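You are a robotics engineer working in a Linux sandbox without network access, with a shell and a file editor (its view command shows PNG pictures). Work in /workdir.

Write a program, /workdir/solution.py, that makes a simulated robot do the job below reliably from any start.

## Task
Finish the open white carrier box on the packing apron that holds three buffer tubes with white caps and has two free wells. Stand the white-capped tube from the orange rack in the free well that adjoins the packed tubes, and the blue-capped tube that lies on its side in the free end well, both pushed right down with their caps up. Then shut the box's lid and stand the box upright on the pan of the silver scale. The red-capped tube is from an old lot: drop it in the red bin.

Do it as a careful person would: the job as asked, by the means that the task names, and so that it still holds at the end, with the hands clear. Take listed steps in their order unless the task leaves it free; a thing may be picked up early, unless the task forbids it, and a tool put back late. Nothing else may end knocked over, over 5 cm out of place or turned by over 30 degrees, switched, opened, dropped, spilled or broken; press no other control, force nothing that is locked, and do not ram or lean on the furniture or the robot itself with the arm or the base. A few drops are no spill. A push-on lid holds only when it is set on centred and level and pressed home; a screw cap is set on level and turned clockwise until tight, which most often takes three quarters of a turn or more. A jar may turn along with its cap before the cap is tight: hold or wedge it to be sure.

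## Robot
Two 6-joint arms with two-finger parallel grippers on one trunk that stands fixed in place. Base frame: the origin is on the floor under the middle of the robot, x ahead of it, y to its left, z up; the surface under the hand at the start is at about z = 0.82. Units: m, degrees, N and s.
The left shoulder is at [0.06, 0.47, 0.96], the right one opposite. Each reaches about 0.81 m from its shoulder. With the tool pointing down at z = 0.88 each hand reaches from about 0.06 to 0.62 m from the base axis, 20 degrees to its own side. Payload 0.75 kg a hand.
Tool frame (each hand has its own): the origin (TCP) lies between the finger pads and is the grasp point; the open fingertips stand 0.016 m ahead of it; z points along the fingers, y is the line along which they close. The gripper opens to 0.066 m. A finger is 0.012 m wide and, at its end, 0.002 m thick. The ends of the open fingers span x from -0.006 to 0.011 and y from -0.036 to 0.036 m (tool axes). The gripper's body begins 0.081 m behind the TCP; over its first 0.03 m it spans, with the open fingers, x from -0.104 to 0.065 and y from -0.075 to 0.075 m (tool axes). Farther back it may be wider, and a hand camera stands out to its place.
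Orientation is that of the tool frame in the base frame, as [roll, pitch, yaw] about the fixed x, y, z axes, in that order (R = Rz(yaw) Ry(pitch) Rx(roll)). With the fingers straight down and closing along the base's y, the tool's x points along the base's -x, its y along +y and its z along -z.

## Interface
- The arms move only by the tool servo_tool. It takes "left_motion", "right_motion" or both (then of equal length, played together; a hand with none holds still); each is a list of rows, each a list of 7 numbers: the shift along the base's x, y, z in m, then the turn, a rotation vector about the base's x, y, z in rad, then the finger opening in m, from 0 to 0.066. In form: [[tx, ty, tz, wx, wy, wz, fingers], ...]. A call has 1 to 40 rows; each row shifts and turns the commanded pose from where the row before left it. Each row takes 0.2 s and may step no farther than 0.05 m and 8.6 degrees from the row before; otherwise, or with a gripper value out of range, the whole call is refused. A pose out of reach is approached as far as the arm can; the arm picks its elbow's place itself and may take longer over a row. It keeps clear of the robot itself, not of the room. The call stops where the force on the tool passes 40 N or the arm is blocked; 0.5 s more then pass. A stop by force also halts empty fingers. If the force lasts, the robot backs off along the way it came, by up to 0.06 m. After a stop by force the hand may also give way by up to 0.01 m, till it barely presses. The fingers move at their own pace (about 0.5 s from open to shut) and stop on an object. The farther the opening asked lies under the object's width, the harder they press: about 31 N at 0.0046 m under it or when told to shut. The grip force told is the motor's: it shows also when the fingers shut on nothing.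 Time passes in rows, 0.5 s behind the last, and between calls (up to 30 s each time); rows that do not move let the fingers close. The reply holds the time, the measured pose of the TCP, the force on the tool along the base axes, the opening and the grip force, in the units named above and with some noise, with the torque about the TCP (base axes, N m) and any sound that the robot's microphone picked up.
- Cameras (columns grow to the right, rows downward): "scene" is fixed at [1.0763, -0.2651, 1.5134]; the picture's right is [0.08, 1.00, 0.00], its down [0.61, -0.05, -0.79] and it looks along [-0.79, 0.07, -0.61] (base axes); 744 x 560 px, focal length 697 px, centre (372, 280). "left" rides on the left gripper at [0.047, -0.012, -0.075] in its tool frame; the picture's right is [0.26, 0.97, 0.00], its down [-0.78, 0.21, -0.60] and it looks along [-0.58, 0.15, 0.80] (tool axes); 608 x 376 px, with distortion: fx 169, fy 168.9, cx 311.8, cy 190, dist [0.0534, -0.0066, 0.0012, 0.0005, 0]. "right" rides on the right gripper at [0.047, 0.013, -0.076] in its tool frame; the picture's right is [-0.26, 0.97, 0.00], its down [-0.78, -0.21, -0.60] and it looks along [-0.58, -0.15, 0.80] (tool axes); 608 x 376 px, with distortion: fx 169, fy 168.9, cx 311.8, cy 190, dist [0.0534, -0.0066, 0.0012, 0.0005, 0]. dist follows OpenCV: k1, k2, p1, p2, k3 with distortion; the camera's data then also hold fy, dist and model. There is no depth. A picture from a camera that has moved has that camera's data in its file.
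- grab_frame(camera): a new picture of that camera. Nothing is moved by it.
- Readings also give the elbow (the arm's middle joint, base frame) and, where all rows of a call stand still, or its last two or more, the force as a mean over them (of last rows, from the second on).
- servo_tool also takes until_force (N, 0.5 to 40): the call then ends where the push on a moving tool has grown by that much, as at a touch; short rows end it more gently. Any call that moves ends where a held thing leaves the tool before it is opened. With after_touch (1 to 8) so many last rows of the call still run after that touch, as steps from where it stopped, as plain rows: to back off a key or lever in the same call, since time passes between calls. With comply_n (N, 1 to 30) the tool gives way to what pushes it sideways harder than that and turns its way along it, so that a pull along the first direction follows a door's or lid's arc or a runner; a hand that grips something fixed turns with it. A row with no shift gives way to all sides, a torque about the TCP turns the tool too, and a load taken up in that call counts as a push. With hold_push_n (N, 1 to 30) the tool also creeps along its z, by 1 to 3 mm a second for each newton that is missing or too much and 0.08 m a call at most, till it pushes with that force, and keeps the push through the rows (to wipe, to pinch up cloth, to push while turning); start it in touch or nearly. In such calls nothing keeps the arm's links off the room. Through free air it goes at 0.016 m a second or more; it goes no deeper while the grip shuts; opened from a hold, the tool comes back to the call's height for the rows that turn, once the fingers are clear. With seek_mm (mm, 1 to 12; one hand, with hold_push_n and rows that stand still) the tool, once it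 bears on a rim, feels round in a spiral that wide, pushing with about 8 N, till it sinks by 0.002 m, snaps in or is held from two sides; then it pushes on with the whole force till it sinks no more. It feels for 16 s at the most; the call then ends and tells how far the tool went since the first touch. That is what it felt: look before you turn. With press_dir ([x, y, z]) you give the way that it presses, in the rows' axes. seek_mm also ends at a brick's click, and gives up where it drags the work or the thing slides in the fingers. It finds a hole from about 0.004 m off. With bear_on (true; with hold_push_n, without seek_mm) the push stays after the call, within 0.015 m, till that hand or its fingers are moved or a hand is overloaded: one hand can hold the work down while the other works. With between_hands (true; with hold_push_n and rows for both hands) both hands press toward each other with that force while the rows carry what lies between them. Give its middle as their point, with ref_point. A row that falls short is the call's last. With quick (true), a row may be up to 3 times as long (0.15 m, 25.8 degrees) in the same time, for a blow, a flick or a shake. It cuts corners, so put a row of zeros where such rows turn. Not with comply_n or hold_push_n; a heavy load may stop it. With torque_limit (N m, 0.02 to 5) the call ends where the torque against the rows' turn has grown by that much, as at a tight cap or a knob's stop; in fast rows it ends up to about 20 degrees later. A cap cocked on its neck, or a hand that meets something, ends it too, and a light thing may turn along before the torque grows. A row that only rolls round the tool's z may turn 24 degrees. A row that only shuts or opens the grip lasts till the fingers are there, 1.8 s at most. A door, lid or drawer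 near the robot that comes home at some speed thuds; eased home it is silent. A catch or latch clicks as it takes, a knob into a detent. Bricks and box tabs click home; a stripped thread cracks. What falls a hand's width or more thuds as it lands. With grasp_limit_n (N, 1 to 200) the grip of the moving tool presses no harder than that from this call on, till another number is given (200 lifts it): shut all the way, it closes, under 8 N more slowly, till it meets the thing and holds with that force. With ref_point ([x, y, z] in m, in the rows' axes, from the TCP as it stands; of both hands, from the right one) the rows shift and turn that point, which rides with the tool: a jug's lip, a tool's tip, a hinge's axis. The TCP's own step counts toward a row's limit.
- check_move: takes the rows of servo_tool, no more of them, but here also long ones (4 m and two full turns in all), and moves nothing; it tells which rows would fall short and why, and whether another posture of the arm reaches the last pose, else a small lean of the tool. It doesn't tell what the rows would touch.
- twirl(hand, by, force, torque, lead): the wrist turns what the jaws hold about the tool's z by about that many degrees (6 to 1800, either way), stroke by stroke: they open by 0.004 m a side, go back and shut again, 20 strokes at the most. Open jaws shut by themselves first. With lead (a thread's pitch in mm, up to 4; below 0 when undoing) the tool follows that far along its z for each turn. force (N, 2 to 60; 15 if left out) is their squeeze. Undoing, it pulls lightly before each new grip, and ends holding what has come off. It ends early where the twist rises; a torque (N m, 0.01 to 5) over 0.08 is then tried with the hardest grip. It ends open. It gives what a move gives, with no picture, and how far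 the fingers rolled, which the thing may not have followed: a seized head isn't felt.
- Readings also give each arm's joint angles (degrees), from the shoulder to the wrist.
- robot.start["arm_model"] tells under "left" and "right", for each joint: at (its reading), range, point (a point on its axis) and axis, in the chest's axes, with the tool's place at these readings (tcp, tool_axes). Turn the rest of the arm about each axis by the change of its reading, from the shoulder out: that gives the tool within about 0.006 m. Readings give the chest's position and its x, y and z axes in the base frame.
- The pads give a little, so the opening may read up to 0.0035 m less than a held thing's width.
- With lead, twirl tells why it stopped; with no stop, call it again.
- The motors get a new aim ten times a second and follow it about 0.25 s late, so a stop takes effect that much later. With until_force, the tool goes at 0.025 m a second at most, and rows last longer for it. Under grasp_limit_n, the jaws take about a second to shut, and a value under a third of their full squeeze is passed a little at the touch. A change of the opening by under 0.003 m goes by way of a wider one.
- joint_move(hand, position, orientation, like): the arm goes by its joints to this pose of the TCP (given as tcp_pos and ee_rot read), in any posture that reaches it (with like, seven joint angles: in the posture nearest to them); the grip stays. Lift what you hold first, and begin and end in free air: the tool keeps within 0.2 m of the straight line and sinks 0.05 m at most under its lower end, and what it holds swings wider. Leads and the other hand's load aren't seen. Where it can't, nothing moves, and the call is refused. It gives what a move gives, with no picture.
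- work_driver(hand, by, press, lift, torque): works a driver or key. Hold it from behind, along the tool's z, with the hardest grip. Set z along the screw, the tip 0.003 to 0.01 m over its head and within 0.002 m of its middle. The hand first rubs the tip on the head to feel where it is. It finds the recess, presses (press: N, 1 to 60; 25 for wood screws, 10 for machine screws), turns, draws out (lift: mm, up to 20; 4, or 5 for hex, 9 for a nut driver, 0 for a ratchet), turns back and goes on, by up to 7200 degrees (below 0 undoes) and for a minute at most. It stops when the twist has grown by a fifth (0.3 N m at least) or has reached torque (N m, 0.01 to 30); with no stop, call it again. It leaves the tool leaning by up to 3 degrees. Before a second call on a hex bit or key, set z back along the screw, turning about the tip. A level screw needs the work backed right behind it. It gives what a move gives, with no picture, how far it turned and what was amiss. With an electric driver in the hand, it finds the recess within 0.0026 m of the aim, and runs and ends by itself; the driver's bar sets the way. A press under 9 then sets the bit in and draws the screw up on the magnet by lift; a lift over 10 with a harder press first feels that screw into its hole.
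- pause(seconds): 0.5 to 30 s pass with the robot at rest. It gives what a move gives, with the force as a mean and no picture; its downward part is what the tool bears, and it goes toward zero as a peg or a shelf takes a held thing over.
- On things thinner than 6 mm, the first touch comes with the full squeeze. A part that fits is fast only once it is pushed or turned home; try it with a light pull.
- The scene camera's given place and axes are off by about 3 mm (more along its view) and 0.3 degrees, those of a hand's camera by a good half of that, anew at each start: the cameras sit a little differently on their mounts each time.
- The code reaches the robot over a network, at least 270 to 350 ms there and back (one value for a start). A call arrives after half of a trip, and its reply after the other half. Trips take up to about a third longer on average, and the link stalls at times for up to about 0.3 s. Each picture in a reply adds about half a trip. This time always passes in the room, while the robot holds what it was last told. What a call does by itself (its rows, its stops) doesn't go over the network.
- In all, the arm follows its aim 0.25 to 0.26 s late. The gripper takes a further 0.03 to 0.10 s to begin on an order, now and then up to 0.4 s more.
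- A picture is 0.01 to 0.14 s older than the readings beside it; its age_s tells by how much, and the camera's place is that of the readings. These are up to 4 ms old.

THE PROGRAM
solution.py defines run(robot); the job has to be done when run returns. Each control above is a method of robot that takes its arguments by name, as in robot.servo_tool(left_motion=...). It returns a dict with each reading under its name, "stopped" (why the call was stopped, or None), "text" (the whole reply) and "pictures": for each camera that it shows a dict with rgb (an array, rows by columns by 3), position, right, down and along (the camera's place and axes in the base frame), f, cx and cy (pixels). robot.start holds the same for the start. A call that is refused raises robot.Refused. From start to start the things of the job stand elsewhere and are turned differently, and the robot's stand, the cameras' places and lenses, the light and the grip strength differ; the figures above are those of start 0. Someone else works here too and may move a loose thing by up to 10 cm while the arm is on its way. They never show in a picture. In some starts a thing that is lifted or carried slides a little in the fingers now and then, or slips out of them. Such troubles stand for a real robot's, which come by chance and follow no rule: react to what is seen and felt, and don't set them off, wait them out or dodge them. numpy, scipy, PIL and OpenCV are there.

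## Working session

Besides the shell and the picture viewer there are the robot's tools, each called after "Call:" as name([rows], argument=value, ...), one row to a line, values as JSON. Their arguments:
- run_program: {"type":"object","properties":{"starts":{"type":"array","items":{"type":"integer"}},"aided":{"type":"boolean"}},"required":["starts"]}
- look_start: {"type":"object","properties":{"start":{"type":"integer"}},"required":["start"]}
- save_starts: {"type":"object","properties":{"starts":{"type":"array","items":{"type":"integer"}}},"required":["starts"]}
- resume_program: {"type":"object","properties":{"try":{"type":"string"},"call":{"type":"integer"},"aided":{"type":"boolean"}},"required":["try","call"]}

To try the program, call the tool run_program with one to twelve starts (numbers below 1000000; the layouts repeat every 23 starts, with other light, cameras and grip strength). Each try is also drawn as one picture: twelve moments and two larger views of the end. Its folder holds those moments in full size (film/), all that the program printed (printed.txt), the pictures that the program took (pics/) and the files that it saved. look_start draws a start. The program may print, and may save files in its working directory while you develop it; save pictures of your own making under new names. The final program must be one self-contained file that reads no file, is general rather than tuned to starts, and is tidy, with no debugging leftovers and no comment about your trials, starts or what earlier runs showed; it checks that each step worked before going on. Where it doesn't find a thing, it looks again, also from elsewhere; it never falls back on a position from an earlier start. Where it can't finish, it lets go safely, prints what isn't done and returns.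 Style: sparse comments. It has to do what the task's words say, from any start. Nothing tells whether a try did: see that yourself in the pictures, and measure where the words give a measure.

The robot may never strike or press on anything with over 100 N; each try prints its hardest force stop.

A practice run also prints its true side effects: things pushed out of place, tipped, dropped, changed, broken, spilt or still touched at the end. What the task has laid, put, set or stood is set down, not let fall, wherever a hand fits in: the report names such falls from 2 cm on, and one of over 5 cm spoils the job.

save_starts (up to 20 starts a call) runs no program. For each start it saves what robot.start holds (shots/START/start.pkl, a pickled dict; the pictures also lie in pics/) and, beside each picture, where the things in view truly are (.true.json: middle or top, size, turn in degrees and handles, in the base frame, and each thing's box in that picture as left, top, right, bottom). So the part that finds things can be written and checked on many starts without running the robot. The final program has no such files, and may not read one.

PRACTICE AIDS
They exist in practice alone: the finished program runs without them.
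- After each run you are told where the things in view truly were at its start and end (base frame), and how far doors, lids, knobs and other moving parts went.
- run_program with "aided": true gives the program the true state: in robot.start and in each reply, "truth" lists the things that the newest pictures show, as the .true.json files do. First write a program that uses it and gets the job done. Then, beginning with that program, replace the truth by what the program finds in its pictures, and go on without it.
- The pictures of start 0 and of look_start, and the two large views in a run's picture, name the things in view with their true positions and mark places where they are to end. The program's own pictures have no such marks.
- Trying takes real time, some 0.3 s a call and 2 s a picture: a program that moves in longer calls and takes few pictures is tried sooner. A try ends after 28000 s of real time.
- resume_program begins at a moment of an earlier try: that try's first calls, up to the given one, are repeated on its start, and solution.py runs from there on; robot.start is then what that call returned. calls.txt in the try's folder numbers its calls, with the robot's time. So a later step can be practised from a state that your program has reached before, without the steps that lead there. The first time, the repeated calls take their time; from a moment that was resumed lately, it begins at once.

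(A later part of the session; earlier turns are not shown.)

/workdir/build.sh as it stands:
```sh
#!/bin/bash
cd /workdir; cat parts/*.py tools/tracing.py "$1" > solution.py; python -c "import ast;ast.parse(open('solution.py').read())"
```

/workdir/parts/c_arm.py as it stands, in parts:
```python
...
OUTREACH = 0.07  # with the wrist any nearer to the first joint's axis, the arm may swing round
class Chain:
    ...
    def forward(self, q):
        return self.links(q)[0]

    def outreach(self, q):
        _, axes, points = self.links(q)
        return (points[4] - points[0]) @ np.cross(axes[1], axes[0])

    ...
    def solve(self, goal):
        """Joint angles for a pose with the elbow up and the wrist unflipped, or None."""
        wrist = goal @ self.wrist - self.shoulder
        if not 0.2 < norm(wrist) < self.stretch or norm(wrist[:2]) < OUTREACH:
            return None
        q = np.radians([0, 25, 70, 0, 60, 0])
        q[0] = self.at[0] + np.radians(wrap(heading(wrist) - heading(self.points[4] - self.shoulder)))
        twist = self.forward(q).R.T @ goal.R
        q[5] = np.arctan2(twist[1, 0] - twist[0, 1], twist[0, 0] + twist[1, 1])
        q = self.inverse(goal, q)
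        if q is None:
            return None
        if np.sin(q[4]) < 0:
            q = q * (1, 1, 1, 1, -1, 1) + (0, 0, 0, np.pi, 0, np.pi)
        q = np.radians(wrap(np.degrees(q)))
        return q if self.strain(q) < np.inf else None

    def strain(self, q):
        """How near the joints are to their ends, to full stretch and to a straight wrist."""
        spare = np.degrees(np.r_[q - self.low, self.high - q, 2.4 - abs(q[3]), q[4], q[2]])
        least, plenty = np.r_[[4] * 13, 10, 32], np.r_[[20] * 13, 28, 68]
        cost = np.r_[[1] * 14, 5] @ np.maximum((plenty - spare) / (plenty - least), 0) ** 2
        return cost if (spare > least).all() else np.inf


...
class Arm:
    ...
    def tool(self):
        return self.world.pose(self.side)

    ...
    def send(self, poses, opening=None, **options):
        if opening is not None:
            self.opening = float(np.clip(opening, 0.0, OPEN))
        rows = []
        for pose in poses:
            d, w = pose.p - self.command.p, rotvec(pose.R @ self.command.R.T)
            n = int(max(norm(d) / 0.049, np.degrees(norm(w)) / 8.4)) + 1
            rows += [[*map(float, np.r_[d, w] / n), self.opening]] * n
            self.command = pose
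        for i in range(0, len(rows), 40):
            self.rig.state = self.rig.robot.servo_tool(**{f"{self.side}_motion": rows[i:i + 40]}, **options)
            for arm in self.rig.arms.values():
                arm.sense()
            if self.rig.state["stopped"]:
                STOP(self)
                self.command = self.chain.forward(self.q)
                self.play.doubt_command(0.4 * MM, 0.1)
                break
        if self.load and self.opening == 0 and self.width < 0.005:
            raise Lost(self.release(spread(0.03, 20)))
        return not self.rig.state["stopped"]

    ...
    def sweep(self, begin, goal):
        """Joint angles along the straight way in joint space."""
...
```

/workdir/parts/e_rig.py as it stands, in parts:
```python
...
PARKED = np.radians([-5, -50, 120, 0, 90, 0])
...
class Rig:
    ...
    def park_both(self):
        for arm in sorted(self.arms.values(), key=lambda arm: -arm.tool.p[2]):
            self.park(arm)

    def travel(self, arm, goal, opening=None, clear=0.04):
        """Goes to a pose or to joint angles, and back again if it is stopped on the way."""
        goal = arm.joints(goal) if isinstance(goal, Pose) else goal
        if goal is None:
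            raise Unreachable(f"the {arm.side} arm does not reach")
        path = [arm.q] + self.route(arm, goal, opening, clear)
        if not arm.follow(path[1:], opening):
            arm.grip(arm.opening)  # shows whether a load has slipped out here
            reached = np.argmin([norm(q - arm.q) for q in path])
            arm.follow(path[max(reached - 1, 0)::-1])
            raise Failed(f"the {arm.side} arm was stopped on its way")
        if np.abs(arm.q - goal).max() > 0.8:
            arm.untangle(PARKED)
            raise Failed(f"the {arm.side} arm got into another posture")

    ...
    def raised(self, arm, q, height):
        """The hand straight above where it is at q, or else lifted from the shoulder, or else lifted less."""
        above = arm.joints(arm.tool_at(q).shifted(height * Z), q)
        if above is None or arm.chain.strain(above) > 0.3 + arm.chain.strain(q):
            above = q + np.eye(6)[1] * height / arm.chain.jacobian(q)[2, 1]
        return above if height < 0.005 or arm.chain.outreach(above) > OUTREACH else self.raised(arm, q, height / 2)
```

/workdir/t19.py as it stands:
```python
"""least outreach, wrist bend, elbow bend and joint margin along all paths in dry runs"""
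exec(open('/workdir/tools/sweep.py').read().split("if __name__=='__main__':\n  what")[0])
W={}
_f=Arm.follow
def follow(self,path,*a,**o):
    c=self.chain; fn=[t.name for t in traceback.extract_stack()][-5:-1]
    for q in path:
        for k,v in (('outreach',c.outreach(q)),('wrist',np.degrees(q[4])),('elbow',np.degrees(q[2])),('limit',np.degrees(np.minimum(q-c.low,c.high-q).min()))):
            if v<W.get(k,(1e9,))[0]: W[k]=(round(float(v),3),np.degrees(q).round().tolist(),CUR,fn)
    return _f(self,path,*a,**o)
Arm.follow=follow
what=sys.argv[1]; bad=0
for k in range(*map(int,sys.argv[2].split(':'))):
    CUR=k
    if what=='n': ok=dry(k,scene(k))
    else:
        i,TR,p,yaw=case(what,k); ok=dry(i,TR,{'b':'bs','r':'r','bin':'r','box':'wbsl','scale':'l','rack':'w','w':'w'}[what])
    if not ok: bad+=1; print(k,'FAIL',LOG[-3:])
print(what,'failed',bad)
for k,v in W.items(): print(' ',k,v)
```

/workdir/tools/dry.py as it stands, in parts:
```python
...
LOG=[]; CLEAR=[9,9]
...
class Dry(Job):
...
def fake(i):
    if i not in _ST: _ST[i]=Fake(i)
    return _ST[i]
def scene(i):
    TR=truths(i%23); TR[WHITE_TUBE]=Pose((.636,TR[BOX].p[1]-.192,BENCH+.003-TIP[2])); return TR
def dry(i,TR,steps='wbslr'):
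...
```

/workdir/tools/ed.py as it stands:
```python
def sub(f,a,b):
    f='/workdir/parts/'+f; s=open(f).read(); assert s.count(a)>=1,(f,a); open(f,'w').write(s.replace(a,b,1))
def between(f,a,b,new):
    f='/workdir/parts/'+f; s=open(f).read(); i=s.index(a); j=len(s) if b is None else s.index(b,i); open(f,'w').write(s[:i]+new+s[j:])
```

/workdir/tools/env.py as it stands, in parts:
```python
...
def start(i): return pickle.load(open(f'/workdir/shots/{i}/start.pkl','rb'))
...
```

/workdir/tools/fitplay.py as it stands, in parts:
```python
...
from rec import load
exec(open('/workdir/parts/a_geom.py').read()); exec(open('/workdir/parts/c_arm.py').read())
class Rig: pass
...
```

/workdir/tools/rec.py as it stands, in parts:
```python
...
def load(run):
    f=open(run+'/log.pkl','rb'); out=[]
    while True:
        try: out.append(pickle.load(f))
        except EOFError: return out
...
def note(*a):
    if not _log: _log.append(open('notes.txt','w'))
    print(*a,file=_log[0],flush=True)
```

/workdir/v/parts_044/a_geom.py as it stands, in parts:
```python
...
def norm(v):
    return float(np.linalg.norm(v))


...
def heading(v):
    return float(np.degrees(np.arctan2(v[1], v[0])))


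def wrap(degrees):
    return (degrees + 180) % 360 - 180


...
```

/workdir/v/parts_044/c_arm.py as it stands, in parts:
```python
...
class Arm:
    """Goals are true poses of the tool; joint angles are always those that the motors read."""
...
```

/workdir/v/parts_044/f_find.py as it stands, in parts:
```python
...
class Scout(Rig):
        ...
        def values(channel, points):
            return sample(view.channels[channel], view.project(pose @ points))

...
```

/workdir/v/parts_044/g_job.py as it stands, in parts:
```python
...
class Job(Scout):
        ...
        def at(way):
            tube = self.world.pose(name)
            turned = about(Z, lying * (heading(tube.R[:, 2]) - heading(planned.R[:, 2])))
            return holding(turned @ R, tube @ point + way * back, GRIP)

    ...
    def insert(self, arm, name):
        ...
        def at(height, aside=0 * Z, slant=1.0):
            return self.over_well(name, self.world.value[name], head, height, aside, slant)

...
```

```bash
cd /workdir && cat > /tmp/e2.py <<'EOF'
import sys; sys.path.insert(0,'/workdir/tools')
from ed import sub
C='c_arm.py'
sub(C,'np.cross(axes[1], axes[0])','np.cross(axes[1], Z)')
sub(C,''' or norm(wrist[:2]) < OUTREACH:''',':')
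sub(C,'return q if self.strain(q) < np.inf else None','return q if self.strain(q) < np.inf and self.outreach(q) > OUTREACH else None')
EOF
python /tmp/e2.py; cat > /tmp/t.py <<'EOF'
exec(open('/workdir/tools/dry.py').read().split("if __name__=='__main__'")[0])
rnd=np.random.default_rng(0)
for st in (0,20,14):
  job=Dry(fake(st))
  for s,arm in job.arms.items():
    c=arm.chain; n=ok=0; bad=[]
    while n<600:
        q=np.radians([rnd.uniform(-40,90),rnd.uniform(-30,65),rnd.uniform(35,150),rnd.uniform(-120,120),rnd.uniform(15,120),rnd.uniform(-170,170)])
        P=c.forward(q)
        if c.strain(q)>5 or not(.82<P.p[2]<1.1) or P.R[2,2]>-.1 or P.p[0]<.2: continue
        n+=1; r=c.solve(P)
        if r is not None and np.abs(r-q).max()<.01: ok+=1
        else: bad.append(np.degrees(q).round().tolist())
    print(st,s,np.degrees(c.at[0]).round(),ok,n,bad[:3])
EOF
OMP_NUM_THREADS=1 python /tmp/t.py
```

```text
0 left 62.0 461 600 [[-30.0, -23.0, 135.0, 32.0, 67.0, -114.0], [-22.0, -0.0, 117.0, 96.0, 51.0, -89.0], [-29.0, 25.0, 120.0, 71.0, 77.0, -126.0]]
0 right 50.0 600 600 []
20 left 12.0 599 600 [[84.0, 33.0, 124.0, -50.0, 83.0, -33.0]]
20 right 0.0 600 600 []
14 left 62.0 449 600 [[-39.0, -26.0, 128.0, -43.0, 27.0, 127.0], [-28.0, -13.0, 138.0, 6.0, 49.0, -20.0], [-37.0, -2.0, 143.0, 32.0, 30.0, -59.0]]
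14 right 37.0 600 600 []
```

```bash
cd /workdir && cat > /tmp/e3.py <<'EOF'
import sys; sys.path.insert(0,'/workdir/tools')
from ed import sub
sub('c_arm.py','''        q[0] = self.at[0] + np.radians(wrap(heading(wrist) - heading(self.points[4] - self.shoulder)))
''','''        swing = wrap(heading(wrist) - heading(self.points[4] - self.shoulder))
        q[0] = self.at[0] + self.axes[0, 2] * np.radians(swing)
''')
EOF
export OMP_NUM_THREADS=1
cat > /tmp/nom.py <<'EOF'
exec(open('/workdir/tools/dry.py').read().split("if __name__=='__main__'")[0])
for i in range(23):
    ok=dry(i,scene(i)); print(i,ok,'; '.join(LOG),flush=True)
EOF
python /tmp/nom.py > /tmp/nom_a.txt 2>&1 & sleep 5; python /tmp/e3.py; python /tmp/t.py; python /tmp/nom.py > /tmp/nom_b.txt 2>&1; wait; cut -c1-7 /tmp/nom_b.txt | tr '\n' ' '; diff /tmp/nom_a.txt /tmp/nom_b.txt | cut -c1-330 | head -40
```

```text
0 left 62.0 600 600 []
0 right 50.0 600 600 []
20 left 12.0 600 600 []
20 right 0.0 600 600 []
14 left 62.0 600 600 []
14 right 37.0 600 600 []
0 True  1 True  2 True  3 True  4 True  5 True  6 True  7 True  8 True  9 True  10 True 11 True 12 True 13 True 14 True 15 True 16 True 17 True 18 True 19 True 20 True 21 True 22 True 
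```

```bash
cd /workdir && export OMP_NUM_THREADS=1 && { (python t19.py n 0:23; python t19.py bin 0:30; python t19.py w 0:20) > /tmp/n.txt 2>&1 & (python t19.py b 0:50; python t19.py r 0:50) > /tmp/b.txt 2>&1 ; wait; tail -n 20 /tmp/n.txt /tmp/b.txt | cut -c1-250; }
```

```text
==> /tmp/n.txt <==
n failed 0
  outreach (0.09, [-5.0, -49.0, 115.0, 0.0, 93.0, 0.0], 0, ['view_box', 'peer', 'park', 'travel'])
  wrist (19.701, [35.0, -17.0, 147.0, -72.0, 20.0, 96.0], 20, ['shut', 'view_box', 'peer', 'travel'])
  elbow (52.389, [34.0, 41.0, 52.0, -18.0, 50.0, 32.0], 20, ['achieve', 'pack', 'insert', 'travel'])
  limit (10.616, [56.0, 21.0, 143.0, -110.0, 71.0, 164.0], 20, ['achieve', 'pack', 'insert', 'move'])
bin failed 0
  outreach (0.107, [-4.0, -47.0, 118.0, -0.0, 90.0, -6.0], 27, ['achieve', 'discard', 'pick', 'travel'])
  wrist (48.32, [-9.0, -8.0, 139.0, 0.0, 48.0, 68.0], 22, ['achieve', 'discard', 'put_in_bin', 'move'])
  elbow (37.165, [44.0, 49.0, 37.0, -12.0, 81.0, 56.0], 24, ['achieve', 'discard', 'pick', 'travel'])
  limit (13.511, [43.0, 56.0, 42.0, -13.0, 73.0, 57.0], 24, ['achieve', 'discard', 'pick', 'move'])
w failed 0
  outreach (0.09, [-5.0, -50.0, 120.0, 0.0, 90.0, 0.0], 0, ['pack', 'pick', 'park', 'travel'])
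  wrist (24.356, [30.0, 1.0, 130.0, 86.0, 24.0, 30.0], 15, ['seated', 'view_box', 'peer', 'travel'])
  elbow (36.442, [30.0, 49.0, 36.0, 12.0, 96.0, 63.0], 10, ['achieve', 'pack', 'pick', 'travel'])
  limit (10.291, [53.0, 60.0, 40.0, 19.0, 59.0, 136.0], 13, ['achieve', 'pack', 'pick', 'move'])

==> /tmp/b.txt <==
b failed 0
  outreach (0.09, [-5.0, -49.0, 115.0, 0.0, 93.0, 0.0], 0, ['view_box', 'peer', 'park', 'travel'])
  wrist (19.701, [35.0, -17.0, 147.0, -72.0, 20.0, 96.0], 44, ['shut', 'view_box', 'peer', 'travel'])
  elbow (34.396, [29.0, 51.0, 34.0, 13.0, 96.0, 68.0], 18, ['achieve', 'pack', 'pick', 'travel'])
  limit (5.102, [49.0, 34.0, 79.0, -5.0, 39.0, -170.0], 17, ['achieve', 'pack', 'insert', 'travel'])
r failed 0
  outreach (0.09, [-5.0, -49.0, 115.0, -0.0, 93.0, -0.0], 4, ['achieve', 'discard', 'pick', 'travel'])
  wrist (25.795, [40.0, 55.0, 55.0, -16.0, 26.0, 22.0], 13, ['achieve', 'discard', 'pick', 'move'])
  elbow (35.615, [47.0, 63.0, 36.0, -38.0, 52.0, -120.0], 30, ['achieve', 'discard', 'pick', 'move'])
  limit (4.802, [47.0, 65.0, 36.0, -40.0, 50.0, -118.0], 30, ['achieve', 'discard', 'pick', 'move'])
```

```bash
cd /workdir && cat tools/rec.py | head -50; cat > exp_tangle.py <<'EOF'
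# fault injection, development only: the first parking after the look round swings the wrist behind the base axis
_route=Rig.route; _done=[]; _go=[]
_lr=Job.look_round
def look_round(self): _lr(self); _go.append(1)
Job.look_round=look_round
def route(self,arm,goal,opening,clear):
    if goal is PARKED and _go and arm.side not in _done:
        _done.append(arm.side); note('FAULT',arm.side)
        up=self.raised(arm,arm.q,0.22); bad=PARKED.copy(); bad[1]=np.radians(-129)
        return arm.sweep(arm.q,up)+arm.sweep(up,bad)+arm.sweep(bad,PARKED)
    return _route(self,arm,goal,opening,clear)
Rig.route=route
_un=Arm.untangle
def untangle(self,q):
    note('UNTANGLE from',np.degrees(self.q).round()); _un(self,q); note('UNTANGLE to',np.degrees(self.q).round(),self.rig.state['stopped'],self.rig.state['text'][:300])
Arm.untangle=untangle
EOF
./build.sh exp_tangle.py; cat tools/s.sh
```

```text
import pickle, numpy as np
np.set_printoptions(suppress=True,linewidth=170,precision=4)
class Rec:
    def __init__(s,robot):
        s._r=robot; s.start=robot.start; s.Refused=robot.Refused; s.truth=robot.start.get('truth')
        s.f=open('log.pkl','wb'); s.put(('start',{},robot.start)); s.n=0
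    def put(s,x): pickle.dump(x,s.f); s.f.flush()
    def __getattr__(s,n):
        def f(**kw):
            r=getattr(s._r,n)(**kw); s.put((n,kw,r)); s.n+=1
            if r.get('truth'): s.truth=r['truth']
            return r
        return f
def load(run):
    f=open(run+'/log.pkl','rb'); out=[]
    while True:
        try: out.append(pickle.load(f))
        except EOFError: return out
_log=[]
def note(*a):
    if not _log: _log.append(open('notes.txt','w'))
    print(*a,file=_log[0],flush=True)
#!/bin/bash
# one-line-per-event summary of runs
for d in runs/$1*; do echo "== ${d#runs/}: $(grep -a "TROUBLE\|FAILED\|STOPPED\|^IN \|SEATED\|^LID\|pressed\|^held" $d/notes.txt | sed 's/ \[(.*//; s/^held \[[^]]*\] \(..\).*/h\1/; s/^pressed \[[^ ]* [^ ]* \([^]]*\)\].*/p\1/; s/IN after /in/; s/SEATED /S/; s/IN BIN \([0-9]*\).*/bin\1/' | cut -c1-90 | paste -sd';')"; done
```

Call:
run_program(starts=[132,17], aided=true)

```text
start 132: the program ran to its end; ended at 462 s after 194 calls; force stops 0; side effects: none; picture: runs/046_start132/film.png
truly, at the start (base frame, m): packed small tube middle [0.636, -0.112, 0.846], turned -90.0 degrees; fourth well of the carrier box in dial pocket 3 top [0.4, 0.065, 0.822], turned -90.0 degrees; loose small tube middle [0.433, -0.073, 0.826], turned 0.0 degrees; last well of the carrier box in dial pocket 3 top [0.4, 0.05, 0.822], turned -90.0 degrees; box lid middle [0.417, 0.08, 0.883], turned to 120.0 degrees (shut 0.0, open 115.0); carrier box middle [0.4, 0.08, 0.845], turned -90.0 degrees; check scale pan top [0.368, -0.18, 0.838], turned -90.0 degrees; red-capped old-lot tube middle [0.53, -0.331, 0.83], turned -101.0 degrees; reject bin middle [0.39, -0.412, 0.855], turned 176.0 degrees; packed small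 tube middle [0.4, 0.08, 0.845], turned -16.0 degrees; packed small tube middle [0.4, 0.095, 0.845], turned -53.0 degrees; packed small tube middle [0.4, 0.11, 0.845], turned -90.0 degrees; check scale tare button middle [0.292, -0.225, 0.839], slid to -0.0 (shut 0.0, open 0.002); check scale middle [0.35, -0.18, 0.829], turned -90.0 degrees; box lid middle [0.567, 0.0, 0.889], turned to 120.0 degrees (shut 0.0, open 115.0); carrier box middle [0.55, 0.0, 0.851], turned -90.0 degrees
truly, at the end (base frame, m): fourth well of the carrier box in dial pocket 3 top [0.368, -0.169, 0.84], turned 91.0 degrees; last well of the carrier box in dial pocket 3 top [0.367, -0.154, 0.84], turned 91.0 degrees; box lid middle [0.37, -0.184, 0.889], turned to -0.0 degrees (shut 0.0, open 115.0); carrier box middle [0.368, -0.184, 0.863], turned 91.0 degrees; check scale pan top [0.368, -0.18, 0.838], turned -90.0 degrees; red-capped old-lot tube middle [0.387, -0.414, 0.83], turned -178.0 degrees; reject bin middle [0.39, -0.412, 0.855], turned 176.0 degrees; print button middle [0.513, -0.565, 0.9], slid to -0.0 (shut 0.0, open 0.004); check scale tare button middle [0.292, -0.225, 0.839], slid to -0.0 (shut 0.0, open 0.002); index button middle [0.546, 0.463, 0.895], slid to -0.0 (shut 0.0, open 0.004); reset button middle [0.546, 0.527, 0.895], slid to -0.0 (shut 0.0, open 0.004); emergency stop button middle [0.55, 0.591, 0.916], slid to 0.0 (shut 0.0, open 0.007); check button middle [0.546, 0.399, 0.895], slid to -0.0 (shut 0.0, open 0.004); printer lid middle [0.591, -0.535, 0.902], turned to -0.0 degrees (shut 0.0, open 105.0); label printer middle [0.551, -0.535, 0.857], turned -90.0 degrees; check scale middle [0.35, -0.18, 0.829], turned -90.0 degrees
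truly, parts that move: box lid turns from 0 (shut) to 115 (open) degrees: 120 at the start, 120 to 120 on the way, 120 at the end; check scale tare button slides from 0 (shut) to 2 (open) mm: -0 at the start, -0 to -0 on the way, -0 at the end; box lid turns from 0 (shut) to 115 (open) degrees: 120 at the start, 120 to 120 on the way, 120 at the end; check button slides from 0 (shut) to 4 (open) mm: -0 at the start, -0 to -0 on the way, -0 at the end; index button slides from 0 (shut) to 4 (open) mm: -0 at the start, -0 to -0 on the way, -0 at the end; box lid turns from 0 (shut) to 115 (open) degrees: 120 at the start, -0 to 120.1 on the way, -0 at the end; printer lid turns from 0 (shut) to 105 (open) degrees: -0 at the start, -0 to -0 on the way, -0 at the end; reset button slides from 0 (shut) to 4 (open) mm: -0 at the start, -0 to -0 on the way, -0 at the end

start 17: the program ran to its end; ended at 434 s after 180 calls; force stops 0; side effects: none; picture: runs/046_start17/film.png
truly, at the start (base frame, m): packed small tube middle [0.636, -0.112, 0.846], turned -90.0 degrees; fourth well of the carrier box in dial pocket 3 top [0.4, 0.065, 0.822], turned -90.0 degrees; loose small tube middle [0.433, -0.073, 0.826], turned 0.0 degrees; last well of the carrier box in dial pocket 3 top [0.4, 0.05, 0.822], turned -90.0 degrees; box lid middle [0.417, 0.08, 0.883], turned to 120.0 degrees (shut 0.0, open 115.0); carrier box middle [0.4, 0.08, 0.845], turned -90.0 degrees; check scale pan top [0.368, -0.18, 0.838], turned -90.0 degrees; red-capped old-lot tube middle [0.53, -0.331, 0.83], turned -101.0 degrees; reject bin middle [0.39, -0.412, 0.855], turned 176.0 degrees; check scale tare button middle [0.292, -0.225, 0.839], slid to -0.0 (shut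 0.0, open 0.002); check scale middle [0.35, -0.18, 0.829], turned -90.0 degrees; packed small tube middle [0.4, 0.095, 0.845], turned -53.0 degrees; packed small tube middle [0.4, 0.11, 0.845], turned -90.0 degrees; packed small tube middle [0.4, 0.08, 0.845], turned -16.0 degrees; steel tray middle [0.535, -0.335, 0.828], turned -95.0 degrees; box lid middle [0.567, 0.0, 0.889], turned to 120.0 degrees (shut 0.0, open 115.0)
truly, at the end (base frame, m): fourth well of the carrier box in dial pocket 3 top [0.366, -0.166, 0.84], turned 90.0 degrees; last well of the carrier box in dial pocket 3 top [0.366, -0.151, 0.84], turned 90.0 degrees; box lid middle [0.369, -0.181, 0.889], turned to -0.0 degrees (shut 0.0, open 115.0); carrier box middle [0.366, -0.181, 0.863], turned 90.0 degrees; check scale pan top [0.368, -0.18, 0.838], turned -90.0 degrees; red-capped old-lot tube middle [0.389, -0.414, 0.83], turned -11.0 degrees; reject bin middle [0.39, -0.412, 0.855], turned 176.0 degrees; print button middle [0.513, -0.565, 0.9], slid to -0.0 (shut 0.0, open 0.004); check scale tare button middle [0.292, -0.225, 0.839], slid to -0.0 (shut 0.0, open 0.002); index button middle [0.546, 0.463, 0.895], slid to -0.0 (shut 0.0, open 0.004); reset button middle [0.546, 0.527, 0.895], slid to -0.0 (shut 0.0, open 0.004); emergency stop button middle [0.55, 0.591, 0.916], slid to 0.0 (shut 0.0, open 0.007); check button middle [0.546, 0.399, 0.895], slid to -0.0 (shut 0.0, open 0.004); printer lid middle [0.591, -0.535, 0.902], turned to -0.0 degrees (shut 0.0, open 105.0); label printer middle [0.551, -0.535, 0.857], turned -90.0 degrees; check scale middle [0.35, -0.18, 0.829], turned -90.0 degrees
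truly, parts that move: box lid turns from 0 (shut) to 115 (open) degrees: 120 at the start, 120 to 120 on the way, 120 at the end; check scale tare button slides from 0 (shut) to 2 (open) mm: -0 at the start, -0 to -0 on the way, -0 at the end; box lid turns from 0 (shut) to 115 (open) degrees: 120 at the start, 120 to 120 on the way, 120 at the end; check button slides from 0 (shut) to 4 (open) mm: -0 at the start, -0 to -0 on the way, -0 at the end; index button slides from 0 (shut) to 4 (open) mm: -0 at the start, -0 to -0 on the way, -0 at the end; box lid turns from 0 (shut) to 115 (open) degrees: 120 at the start, -0 to 120 on the way, -0 at the end; printer lid turns from 0 (shut) to 105 (open) degrees: -0 at the start, -0 to -0 on the way, -0 at the end; reset button slides from 0 (shut) to 4 (open) mm: -0 at the start, -0 to -0 on the way, -0 at the end
```

```bash
cd /workdir && grep -a "FAULT\|UNTANGLE\|TROUBLE\|STOPPED" runs/046*/notes.txt | cut -c1-420; tools/s.sh 046
```

```text
runs/046_start132/notes.txt:FAULT left
runs/046_start132/notes.txt:UNTANGLE from [   7. -104.  113.   -2.   83.   11.]
runs/046_start132/notes.txt:UNTANGLE to [ -5. -51. 120.   0.  90.  -0.] None time_s: 40.5
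runs/046_start132/notes.txt:TROUBLE Failed('the left arm got into another posture') 10
runs/046_start132/notes.txt:FAULT right
runs/046_start132/notes.txt:UNTANGLE from [   9. -104.  112.  -10.   82.   15.]
runs/046_start132/notes.txt:UNTANGLE to [ -5. -51. 120.  -0.  90.   0.] None time_s: 142.7
runs/046_start132/notes.txt:TROUBLE Failed('the right arm got into another posture') 57
runs/046_start17/notes.txt:FAULT left
runs/046_start17/notes.txt:UNTANGLE from [   6. -104.  113.   -2.   83.   10.]
runs/046_start17/notes.txt:UNTANGLE to [ -5. -51. 120.   0.  90.  -0.] None time_s: 40.0
runs/046_start17/notes.txt:TROUBLE Failed('the left arm got into another posture') 10
runs/046_start17/notes.txt:FAULT right
runs/046_start17/notes.txt:UNTANGLE from [   9. -104.  111.  -11.   84.   17.]
runs/046_start17/notes.txt:UNTANGLE to [ -5. -51. 120.  -0.  90.   0.] None time_s: 138.9
runs/046_start17/notes.txt:TROUBLE Failed('the right arm got into another posture') 55
== 046_start132: TROUBLE Failed('the left arm got into another posture') 10;h47;in1;TROUBLE Failed('the right arm got into another posture') 57;S0.77 tint 0.04 proud 0.9;h75;in1;S0.44 tint 0.46 proud 1.2;LID [0.68 0.32 0.17 0.16];p52.4;LID [0.61 0.52 0.26];h94;bin227
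== 046_start17: TROUBLE Failed('the left arm got into another posture') 10;h57;in1;TROUBLE Failed('the right arm got into another posture') 55;S0.74 tint 0.07 proud 1.2;h75;in1;S0.61 tint 0.42 proud 0.5;LID [0.74 0.28 0.22 0.18];p52.8;LID [0.58 0.54 0.3 ];h96;bin220
```

```bash
cd /workdir && sed -n 104,114p runs/044_start132/calls.txt | cut -c1-200; cat > exp_res.py <<'EOF'
_run=run
class Again:
    def __init__(s,r):
        s._r=r; s.Refused=r.Refused; s.start=dict(r.start); print(sorted(s.start), list(s.start.get('pictures',{})))
        s.start['pictures']={c:r.grab_frame(camera=c)['pictures'][c] for c in ('scene','left','right')}
    def __getattr__(s,n): return getattr(s._r,n)
def run(robot):
    job=Job(Rec(Again(robot)))
    for a in job.arms.values(): print(a.side,np.degrees(a.q).round(),a.tool.p)
    for _ in range(3):
        try: job.park_both(); break
        except (Failed,robot.Refused) as e: print(repr(e))
    for a in job.arms.values(): print(a.side,np.degrees(a.q).round(),a.tool.p)
EOF
./build.sh exp_res.py
```

```text
104 241.6 s servo_tool
105 243.3 s servo_tool
106 245.9 s servo_tool
107 255.8 s servo_tool
108 258.9 s servo_tool
109 264.5 s servo_tool
110 264.9 s grab_frame
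111 266.5 s servo_tool
112 270.9 s servo_tool
113 271.4 s grab_frame
114 274.0 s servo_tool
```

Call:
resume_program(try="044_start132", call=108, aided=true)

```text
start 132: the program ran to its end; ended at 270 s after 5 calls; force stops 0; side effects: none; picture: runs/047_start132/film.png
truly, at the start (base frame, m): packed small tube middle [0.636, -0.112, 0.846], turned -90.0 degrees; fourth well of the carrier box in dial pocket 3 top [0.4, 0.065, 0.822], turned -90.0 degrees; loose small tube middle [0.433, -0.073, 0.826], turned 0.0 degrees; last well of the carrier box in dial pocket 3 top [0.4, 0.05, 0.822], turned -90.0 degrees; box lid middle [0.417, 0.08, 0.883], turned to 120.0 degrees (shut 0.0, open 115.0); carrier box middle [0.4, 0.08, 0.845], turned -90.0 degrees; check scale pan top [0.368, -0.18, 0.838], turned -90.0 degrees; red-capped old-lot tube middle [0.53, -0.331, 0.83], turned -101.0 degrees; reject bin middle [0.39, -0.412, 0.855], turned 176.0 degrees; packed small tube middle [0.4, 0.08, 0.845], turned -16.0 degrees; packed small tube middle [0.4, 0.095, 0.845], turned -53.0 degrees; packed small tube middle [0.4, 0.11, 0.845], turned -90.0 degrees; check scale tare button middle [0.292, -0.225, 0.839], slid to -0.0 (shut 0.0, open 0.002); check scale middle [0.35, -0.18, 0.829], turned -90.0 degrees; box lid middle [0.567, 0.0, 0.889], turned to 120.0 degrees (shut 0.0, open 115.0); carrier box middle [0.55, 0.0, 0.851], turned -90.0 degrees
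truly, at the end (base frame, m): packed small tube middle [0.401, 0.064, 0.845], turned -112.0 degrees; fourth well of the carrier box in dial pocket 3 top [0.4, 0.064, 0.822], turned -90.0 degrees; loose small tube middle [0.4, 0.05, 0.845], turned -25.0 degrees; last well of the carrier box in dial pocket 3 top [0.401, 0.049, 0.822], turned -90.0 degrees; box lid middle [0.417, 0.079, 0.883], turned to 120.1 degrees (shut 0.0, open 115.0); carrier box middle [0.4, 0.079, 0.845], turned -90.0 degrees; check scale pan top [0.368, -0.18, 0.838], turned -90.0 degrees; red-capped old-lot tube middle [0.53, -0.331, 0.83], turned -101.0 degrees; reject bin middle [0.39, -0.412, 0.855], turned 176.0 degrees; print button middle [0.513, -0.565, 0.9], slid to -0.0 (shut 0.0, open 0.004); check scale tare button middle [0.292, -0.225, 0.839], slid to -0.0 (shut 0.0, open 0.002); index button middle [0.546, 0.463, 0.895], slid to -0.0 (shut 0.0, open 0.004); reset button middle [0.546, 0.527, 0.895], slid to -0.0 (shut 0.0, open 0.004); emergency stop button middle [0.55, 0.591, 0.916], slid to 0.0 (shut 0.0, open 0.007); check button middle [0.546, 0.399, 0.895], slid to -0.0 (shut 0.0, open 0.004); label printer middle [0.551, -0.535, 0.857], turned -90.0 degrees
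truly, parts that move: box lid turns from 0 (shut) to 115 (open) degrees: 120 at the start, 120 to 120.1 on the way, 120.1 at the end; check scale tare button slides from 0 (shut) to 2 (open) mm: -0 at the start, -0 to -0 on the way, -0 at the end; box lid turns from 0 (shut) to 115 (open) degrees: 120 at the start, 120 to 120 on the way, 120 at the end; check button slides from 0 (shut) to 4 (open) mm: -0 at the start, -0 to -0 on the way, -0 at the end; index button slides from 0 (shut) to 4 (open) mm: -0 at the start, -0 to -0 on the way, -0 at the end; top drawer slides from 0 (shut) to 340 (open) mm: 0 at the start, 0 to 0 on the way, 0 at the end; box lid turns from 0 (shut) to 115 (open) degrees: 120 at the start, 120 to 120.1 on the way, 120.1 at the end; reset button slides from 0 (shut) to 4 (open) mm: -0 at the start, -0 to -0 on the way, -0 at the end
['arm_model', 'chest axes', 'chest position', 'left_ee_rot', 'left_elbow', 'left_ft_force', 'left_grip_force', 'left_grip_width', 'left_joint angles', 'left_tcp_pos', 'left_wrist_torque', 'pictures', 'right hand out of reach, approached as far as the arm can', "right joints allow a turn about the tool's z of", 'right_ee_rot', 'right_elbow', 'right_ft_force', 'right_grip_force', 'right_grip_width', 'right_joint angles', 'right_tcp_pos', 'right_wrist_torque', 'stopped', 'text', 'time_s', 'truth'] []
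left [ 32.   7. 121.  71.  31.  74.] [0.3839 0.1513 0.9348]
right [  -4. -104.  119.   -1.   90.    1.] [ 0.0283 -0.4707  1.1834]
left [ -5. -50. 119.   0.  91.  -1.] [0.2167 0.4836 1.1198]
right [ -4. -50. 121.  -1.  90.   1.] [ 0.2177 -0.4825  1.1087]
```

```bash
cd /workdir && cat > /tmp/t.py <<'EOF'
import sys,glob; sys.path.insert(0,'/workdir/tools')
from rec import load
from collections import Counter,defaultdict
C=defaultdict(list); n=0
for d in sorted(glob.glob('runs/0[34]*')):
    try: L=load(d)
    except Exception: continue
    n+=1
    for k,(name,kw,r) in enumerate(L):
        for key in r:
            if ' ' in key and 'joint angles' not in key and 'chest' not in key: C[key].append((d[5:],k))
print(n)
for k,v in C.items(): print(k,len(v),v[:8])
EOF
python /tmp/t.py
```

```text
29
right joints allow a turn about the tool's z of 601 [('030_start46', 1), ('030_start46', 4), ('030_start46', 6), ('030_start46', 52), ('030_start46', 54), ('030_start46', 58), ('030_start46', 60), ('030_start46', 64)]
left joints allow a turn about the tool's z of 970 [('030_start46', 2), ('030_start46', 7), ('030_start46', 9), ('030_start46', 11), ('030_start46', 13), ('030_start46', 15), ('030_start46', 16), ('030_start46', 18)]
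left_mean force 251 [('030_start50', 43), ('030_start57', 43), ('030_start57', 56), ('030_start57', 93), ('030_start59', 40), ('030_start64', 40), ('030_start66', 44), ('031_start46', 17)]
right_mean force 251 [('030_start50', 43), ('030_start57', 43), ('030_start57', 56), ('030_start57', 93), ('030_start59', 40), ('030_start64', 40), ('030_start66', 44), ('031_start46', 17)]
left hand out of reach, approached as far as the arm can 4 [('046_start132', 8), ('046_start132', 9), ('046_start17', 8), ('046_start17', 9)]
right hand out of reach, approached as far as the arm can 3 [('046_start132', 56), ('046_start17', 54), ('047_start132', 0)]
```

```bash
cd /workdir && cat > /tmp/e4.py <<'EOF'
import sys; sys.path.insert(0,'/workdir/tools')
from ed import sub
C='c_arm.py'
sub(C,'''        rows = []
        for pose in poses:''','''        rows, stopped = [], False
        for pose in poses:''')
sub(C,'''            if self.rig.state["stopped"]:
''','''            stopped = self.rig.state["stopped"] or "out of reach" in self.rig.state["text"]
            if stopped:
''')
sub(C,'''        return not self.rig.state["stopped"]''','''        return not stopped''')
sub('e_rig.py','np.abs(arm.q - goal).max() > 0.8','np.abs(arm.q - goal).max() > 0.35')
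EOF
python /tmp/e4.py; cat > /tmp/t.py <<'EOF'
import sys,glob; sys.path.insert(0,'/workdir/tools')
from rec import load
n=m=0
for d in sorted(glob.glob('runs/0[234]*')):
    try: L=load(d)
    except Exception: continue
    for k,(name,kw,r) in enumerate(L):
        n+=1
        if 'out of reach' in r.get('text',''): m+=1; print(d,k,name)
print(n,m)
EOF
python /tmp/t.py; python tools/final.py; cp solution.py v/sol_048.py; rm -rf v/parts_048; cp -r parts v/parts_048; python -m pyflakes solution.py 2>&1 | head
```

```text
runs/046_start132 8 servo_tool
runs/046_start132 9 servo_tool
runs/046_start132 56 servo_tool
runs/046_start17 8 servo_tool
runs/046_start17 9 servo_tool
runs/046_start17 54 servo_tool
runs/047_start132 0 start
3118 7
1918 lines; longest 119
python3.13: No module named pyflakes
```

Call:
run_program(starts=[155,319,142,144,145,146,147,148,149,150,151,152])

```text
start 155: the program ran to its end; ended at 415 s after 173 calls; force stops 0; side effects: none; picture: runs/048_start155/film.png
truly, at the start (base frame, m): packed small tube middle [0.636, -0.112, 0.846], turned -90.0 degrees; fourth well of the carrier box in dial pocket 3 top [0.4, 0.065, 0.822], turned -90.0 degrees; loose small tube middle [0.433, -0.073, 0.826], turned 0.0 degrees; last well of the carrier box in dial pocket 3 top [0.4, 0.05, 0.822], turned -90.0 degrees; box lid middle [0.417, 0.08, 0.883], turned to 120.0 degrees (shut 0.0, open 115.0); carrier box middle [0.4, 0.08, 0.845], turned -90.0 degrees; check scale pan top [0.368, -0.18, 0.838], turned -90.0 degrees; red-capped old-lot tube middle [0.53, -0.331, 0.83], turned -101.0 degrees; reject bin middle [0.39, -0.412, 0.855], turned 176.0 degrees; packed small tube middle [0.4, 0.08, 0.845], turned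 -16.0 degrees; packed small tube middle [0.4, 0.095, 0.845], turned -53.0 degrees; packed small tube middle [0.4, 0.11, 0.845], turned -90.0 degrees; check scale tare button middle [0.292, -0.225, 0.839], slid to -0.0 (shut 0.0, open 0.002); check scale middle [0.35, -0.18, 0.829], turned -90.0 degrees; box lid middle [0.567, 0.0, 0.889], turned to 120.0 degrees (shut 0.0, open 115.0); carrier box middle [0.55, 0.0, 0.851], turned -90.0 degrees
truly, at the end (base frame, m): fourth well of the carrier box in dial pocket 3 top [0.367, -0.165, 0.84], turned 90.0 degrees; last well of the carrier box in dial pocket 3 top [0.367, -0.15, 0.84], turned 90.0 degrees; box lid middle [0.369, -0.18, 0.889], turned to -0.0 degrees (shut 0.0, open 115.0); carrier box middle [0.367, -0.18, 0.863], turned 90.0 degrees; check scale pan top [0.368, -0.18, 0.838], turned -90.0 degrees; red-capped old-lot tube middle [0.388, -0.395, 0.83], turned -170.0 degrees; reject bin middle [0.39, -0.412, 0.855], turned 176.0 degrees; print button middle [0.513, -0.565, 0.9], slid to -0.0 (shut 0.0, open 0.004); check scale tare button middle [0.292, -0.225, 0.839], slid to -0.0 (shut 0.0, open 0.002); printer lid middle [0.591, -0.535, 0.902], turned to -0.0 degrees (shut 0.0, open 105.0); label printer middle [0.551, -0.535, 0.857], turned -90.0 degrees; check scale middle [0.35, -0.18, 0.829], turned -90.0 degrees
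truly, parts that move: box lid turns from 0 (shut) to 115 (open) degrees: 120 at the start, 120 to 120.1 on the way, 120.1 at the end; check scale tare button slides from 0 (shut) to 2 (open) mm: -0 at the start, -0 to -0 on the way, -0 at the end; box lid turns from 0 (shut) to 115 (open) degrees: 120 at the start, 120 to 120 on the way, 120 at the end; print button slides from 0 (shut) to 4 (open) mm: -0 at the start, -0 to -0 on the way, -0 at the end; top drawer slides from 0 (shut) to 340 (open) mm: 0 at the start, 0 to 0 on the way, 0 at the end; check button slides from 0 (shut) to 4 (open) mm: -0 at the start, -0 to -0 on the way, -0 at the end; box lid turns from 0 (shut) to 115 (open) degrees: 120 at the start, -0 to 120 on the way, -0 at the end; printer lid turns from 0 (shut) to 105 (open) degrees: -0 at the start, -0 to -0 on the way, -0 at the end

start 319: the program ran to its end; ended at 482 s after 212 calls; force stops 0; side effects: none; picture: runs/048_start319/film.png
truly, at the start (base frame, m): packed small tube middle [0.636, 0.138, 0.846], turned -90.0 degrees; fourth well of the carrier box in dial pocket 3 top [0.4, 0.315, 0.822], turned -90.0 degrees; loose small tube middle [0.433, 0.177, 0.826], turned 0.0 degrees; last well of the carrier box in dial pocket 3 top [0.4, 0.3, 0.822], turned -90.0 degrees; box lid middle [0.417, 0.33, 0.883], turned to 120.0 degrees (shut 0.0, open 115.0); carrier box middle [0.4, 0.33, 0.845], turned -90.0 degrees; check scale pan top [0.368, 0.07, 0.838], turned -90.0 degrees; red-capped old-lot tube middle [0.53, -0.081, 0.83], turned -101.0 degrees; reject bin middle [0.303, -0.179, 0.855], turned 35.0 degrees; packed small tube middle [0.4, 0.36, 0.845], turned -90.0 degrees; packed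 small tube middle [0.4, 0.345, 0.845], turned -53.0 degrees; check scale tare button middle [0.292, 0.025, 0.839], slid to -0.0 (shut 0.0, open 0.002); packed small tube middle [0.4, 0.33, 0.845], turned -16.0 degrees; check scale middle [0.35, 0.07, 0.829], turned -90.0 degrees; box lid middle [0.567, 0.25, 0.889], turned to 120.0 degrees (shut 0.0, open 115.0); carrier box middle [0.55, 0.25, 0.851], turned -90.0 degrees
truly, at the end (base frame, m): fourth well of the carrier box in dial pocket 3 top [0.369, 0.054, 0.84], turned -89.0 degrees; last well of the carrier box in dial pocket 3 top [0.369, 0.039, 0.84], turned -89.0 degrees; box lid middle [0.367, 0.069, 0.889], turned to -0.0 degrees (shut 0.0, open 115.0); carrier box middle [0.369, 0.069, 0.863], turned -89.0 degrees; check scale pan top [0.368, 0.07, 0.838], turned -90.0 degrees; red-capped old-lot tube middle [0.323, -0.203, 0.83], turned -147.0 degrees; reject bin middle [0.303, -0.179, 0.855], turned 35.0 degrees; shipping carton left flap middle [0.462, -0.719, 0.904], turned to 7.0 degrees (shut -90.0, open 60.0); print button middle [0.513, -0.315, 0.9], slid to -0.0 (shut 0.0, open 0.004); shipping carton front flap middle [0.414, -0.797, 0.909], turned to 6.0 degrees (shut -90.0, open 60.0); label printer cord middle [0.545, -0.423, 0.831]; label printer plug middle [0.602, -0.478, 0.872], turned -90.0 degrees
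truly, parts that move: box lid turns from 0 (shut) to 115 (open) degrees: 120 at the start, 120 to 120.1 on the way, 120.1 at the end; check scale tare button slides from 0 (shut) to 2 (open) mm: -0 at the start, -0 to -0 on the way, -0 at the end; box lid turns from 0 (shut) to 115 (open) degrees: 120 at the start, 120 to 120 on the way, 120 at the end; box lid turns from 0 (shut) to 115 (open) degrees: 120 at the start, -0 to 120.1 on the way, -0 at the end; shipping carton left flap turns from -90 (shut) to 60 (open) degrees: 7 at the start, 7 to 7 on the way, 7 at the end; shipping carton front flap turns from -90 (shut) to 60 (open) degrees: 6 at the start, 6 to 6 on the way, 6 at the end; print button slides from 0 (shut) to 4 (open) mm: -0 at the start, -0 to -0 on the way, -0 at the end; top drawer slides from 0 (shut) to 340 (open) mm: 0 at the start, 0 to 0 on the way, 0 at the end

start 142: the program ran to its end; ended at 402 s after 174 calls; force stops 0; side effects: none; picture: runs/048_start142/film.png
truly, at the start (base frame, m): packed small tube middle [0.636, -0.062, 0.846], turned -90.0 degrees; fourth well of the carrier box in dial pocket 3 top [0.4, 0.115, 0.822], turned -90.0 degrees; loose small tube middle [0.433, -0.023, 0.826], turned 0.0 degrees; last well of the carrier box in dial pocket 3 top [0.4, 0.1, 0.822], turned -90.0 degrees; box lid middle [0.417, 0.13, 0.883], turned to 120.0 degrees (shut 0.0, open 115.0); carrier box middle [0.4, 0.13, 0.845], turned -90.0 degrees; check scale pan top [0.368, -0.13, 0.838], turned -90.0 degrees; red-capped old-lot tube middle [0.53, -0.281, 0.83], turned -101.0 degrees; reject bin middle [0.368, -0.348, 0.855], turned -4.0 degrees; packed small tube middle [0.4, 0.13, 0.845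], turned -16.0 degrees; packed small tube middle [0.4, 0.145, 0.845], turned -53.0 degrees; packed small tube middle [0.4, 0.16, 0.845], turned -90.0 degrees; check scale tare button middle [0.292, -0.175, 0.839], slid to -0.0 (shut 0.0, open 0.002); check scale middle [0.35, -0.13, 0.829], turned -90.0 degrees; box lid middle [0.567, 0.05, 0.889], turned to 120.0 degrees (shut 0.0, open 115.0); carrier box middle [0.55, 0.05, 0.851], turned -90.0 degrees
truly, at the end (base frame, m): fourth well of the carrier box in dial pocket 3 top [0.369, -0.147, 0.84], turned -81.0 degrees; last well of the carrier box in dial pocket 3 top [0.371, -0.162, 0.84], turned -81.0 degrees; box lid middle [0.365, -0.132, 0.889], turned to -0.0 degrees (shut 0.0, open 115.0); carrier box middle [0.367, -0.132, 0.863], turned -81.0 degrees; check scale pan top [0.368, -0.13, 0.838], turned -90.0 degrees; red-capped old-lot tube middle [0.365, -0.353, 0.83], turned -3.0 degrees; reject bin middle [0.368, -0.348, 0.855], turned -4.0 degrees; print button middle [0.513, -0.515, 0.9], slid to -0.0 (shut 0.0, open 0.004); check scale tare button middle [0.292, -0.175, 0.839], slid to -0.0 (shut 0.0, open 0.002); label printer middle [0.551, -0.485, 0.857], turned -90.0 degrees; printer lid middle [0.591, -0.485, 0.902], turned to -0.0 degrees (shut 0.0, open 105.0)
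truly, parts that move: box lid turns from 0 (shut) to 115 (open) degrees: 120 at the start, 120 to 120 on the way, 120 at the end; check scale tare button slides from 0 (shut) to 2 (open) mm: -0 at the start, -0 to -0 on the way, -0 at the end; box lid turns from 0 (shut) to 115 (open) degrees: 120 at the start, 120 to 120 on the way, 120 at the end; check button slides from 0 (shut) to 4 (open) mm: -0 at the start, -0 to -0 on the way, -0 at the end; top drawer slides from 0 (shut) to 340 (open) mm: 0 at the start, 0 to 0 on the way, 0 at the end; print button slides from 0 (shut) to 4 (open) mm: -0 at the start, -0 to -0 on the way, -0 at the end; box lid turns from 0 (shut) to 115 (open) degrees: 120 at the start, -0 to 120.1 on the way, -0 at the end; reset button slides from 0 (shut) to 4 (open) mm: -0 at the start, -0 to -0 on the way, -0 at the end

start 144: the program ran to its end; ended at 402 s after 172 calls; force stops 0; side effects: none; picture: runs/048_start144/film.png
truly, at the start (base frame, m): packed small tube middle [0.636, -0.062, 0.846], turned -90.0 degrees; fourth well of the carrier box in dial pocket 3 top [0.4, 0.115, 0.822], turned -90.0 degrees; loose small tube middle [0.433, -0.023, 0.826], turned 0.0 degrees; last well of the carrier box in dial pocket 3 top [0.4, 0.1, 0.822], turned -90.0 degrees; box lid middle [0.417, 0.13, 0.883], turned to 120.0 degrees (shut 0.0, open 115.0); carrier box middle [0.4, 0.13, 0.845], turned -90.0 degrees; check scale pan top [0.368, -0.13, 0.838], turned -90.0 degrees; red-capped old-lot tube middle [0.53, -0.281, 0.83], turned -101.0 degrees; reject bin middle [0.301, -0.421, 0.855], turned 95.0 degrees; packed small tube middle [0.4, 0.13, 0.845], turned -16.0 degrees; packed small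 tube middle [0.4, 0.145, 0.845], turned -53.0 degrees; packed small tube middle [0.4, 0.16, 0.845], turned -90.0 degrees; check scale middle [0.35, -0.13, 0.829], turned -90.0 degrees; shipping carton front flap middle [0.414, -0.997, 0.909], turned to 6.0 degrees (shut -90.0, open 60.0); box lid middle [0.567, 0.05, 0.889], turned to 120.0 degrees (shut 0.0, open 115.0); print button middle [0.513, -0.515, 0.9], slid to -0.0 (shut 0.0, open 0.004)
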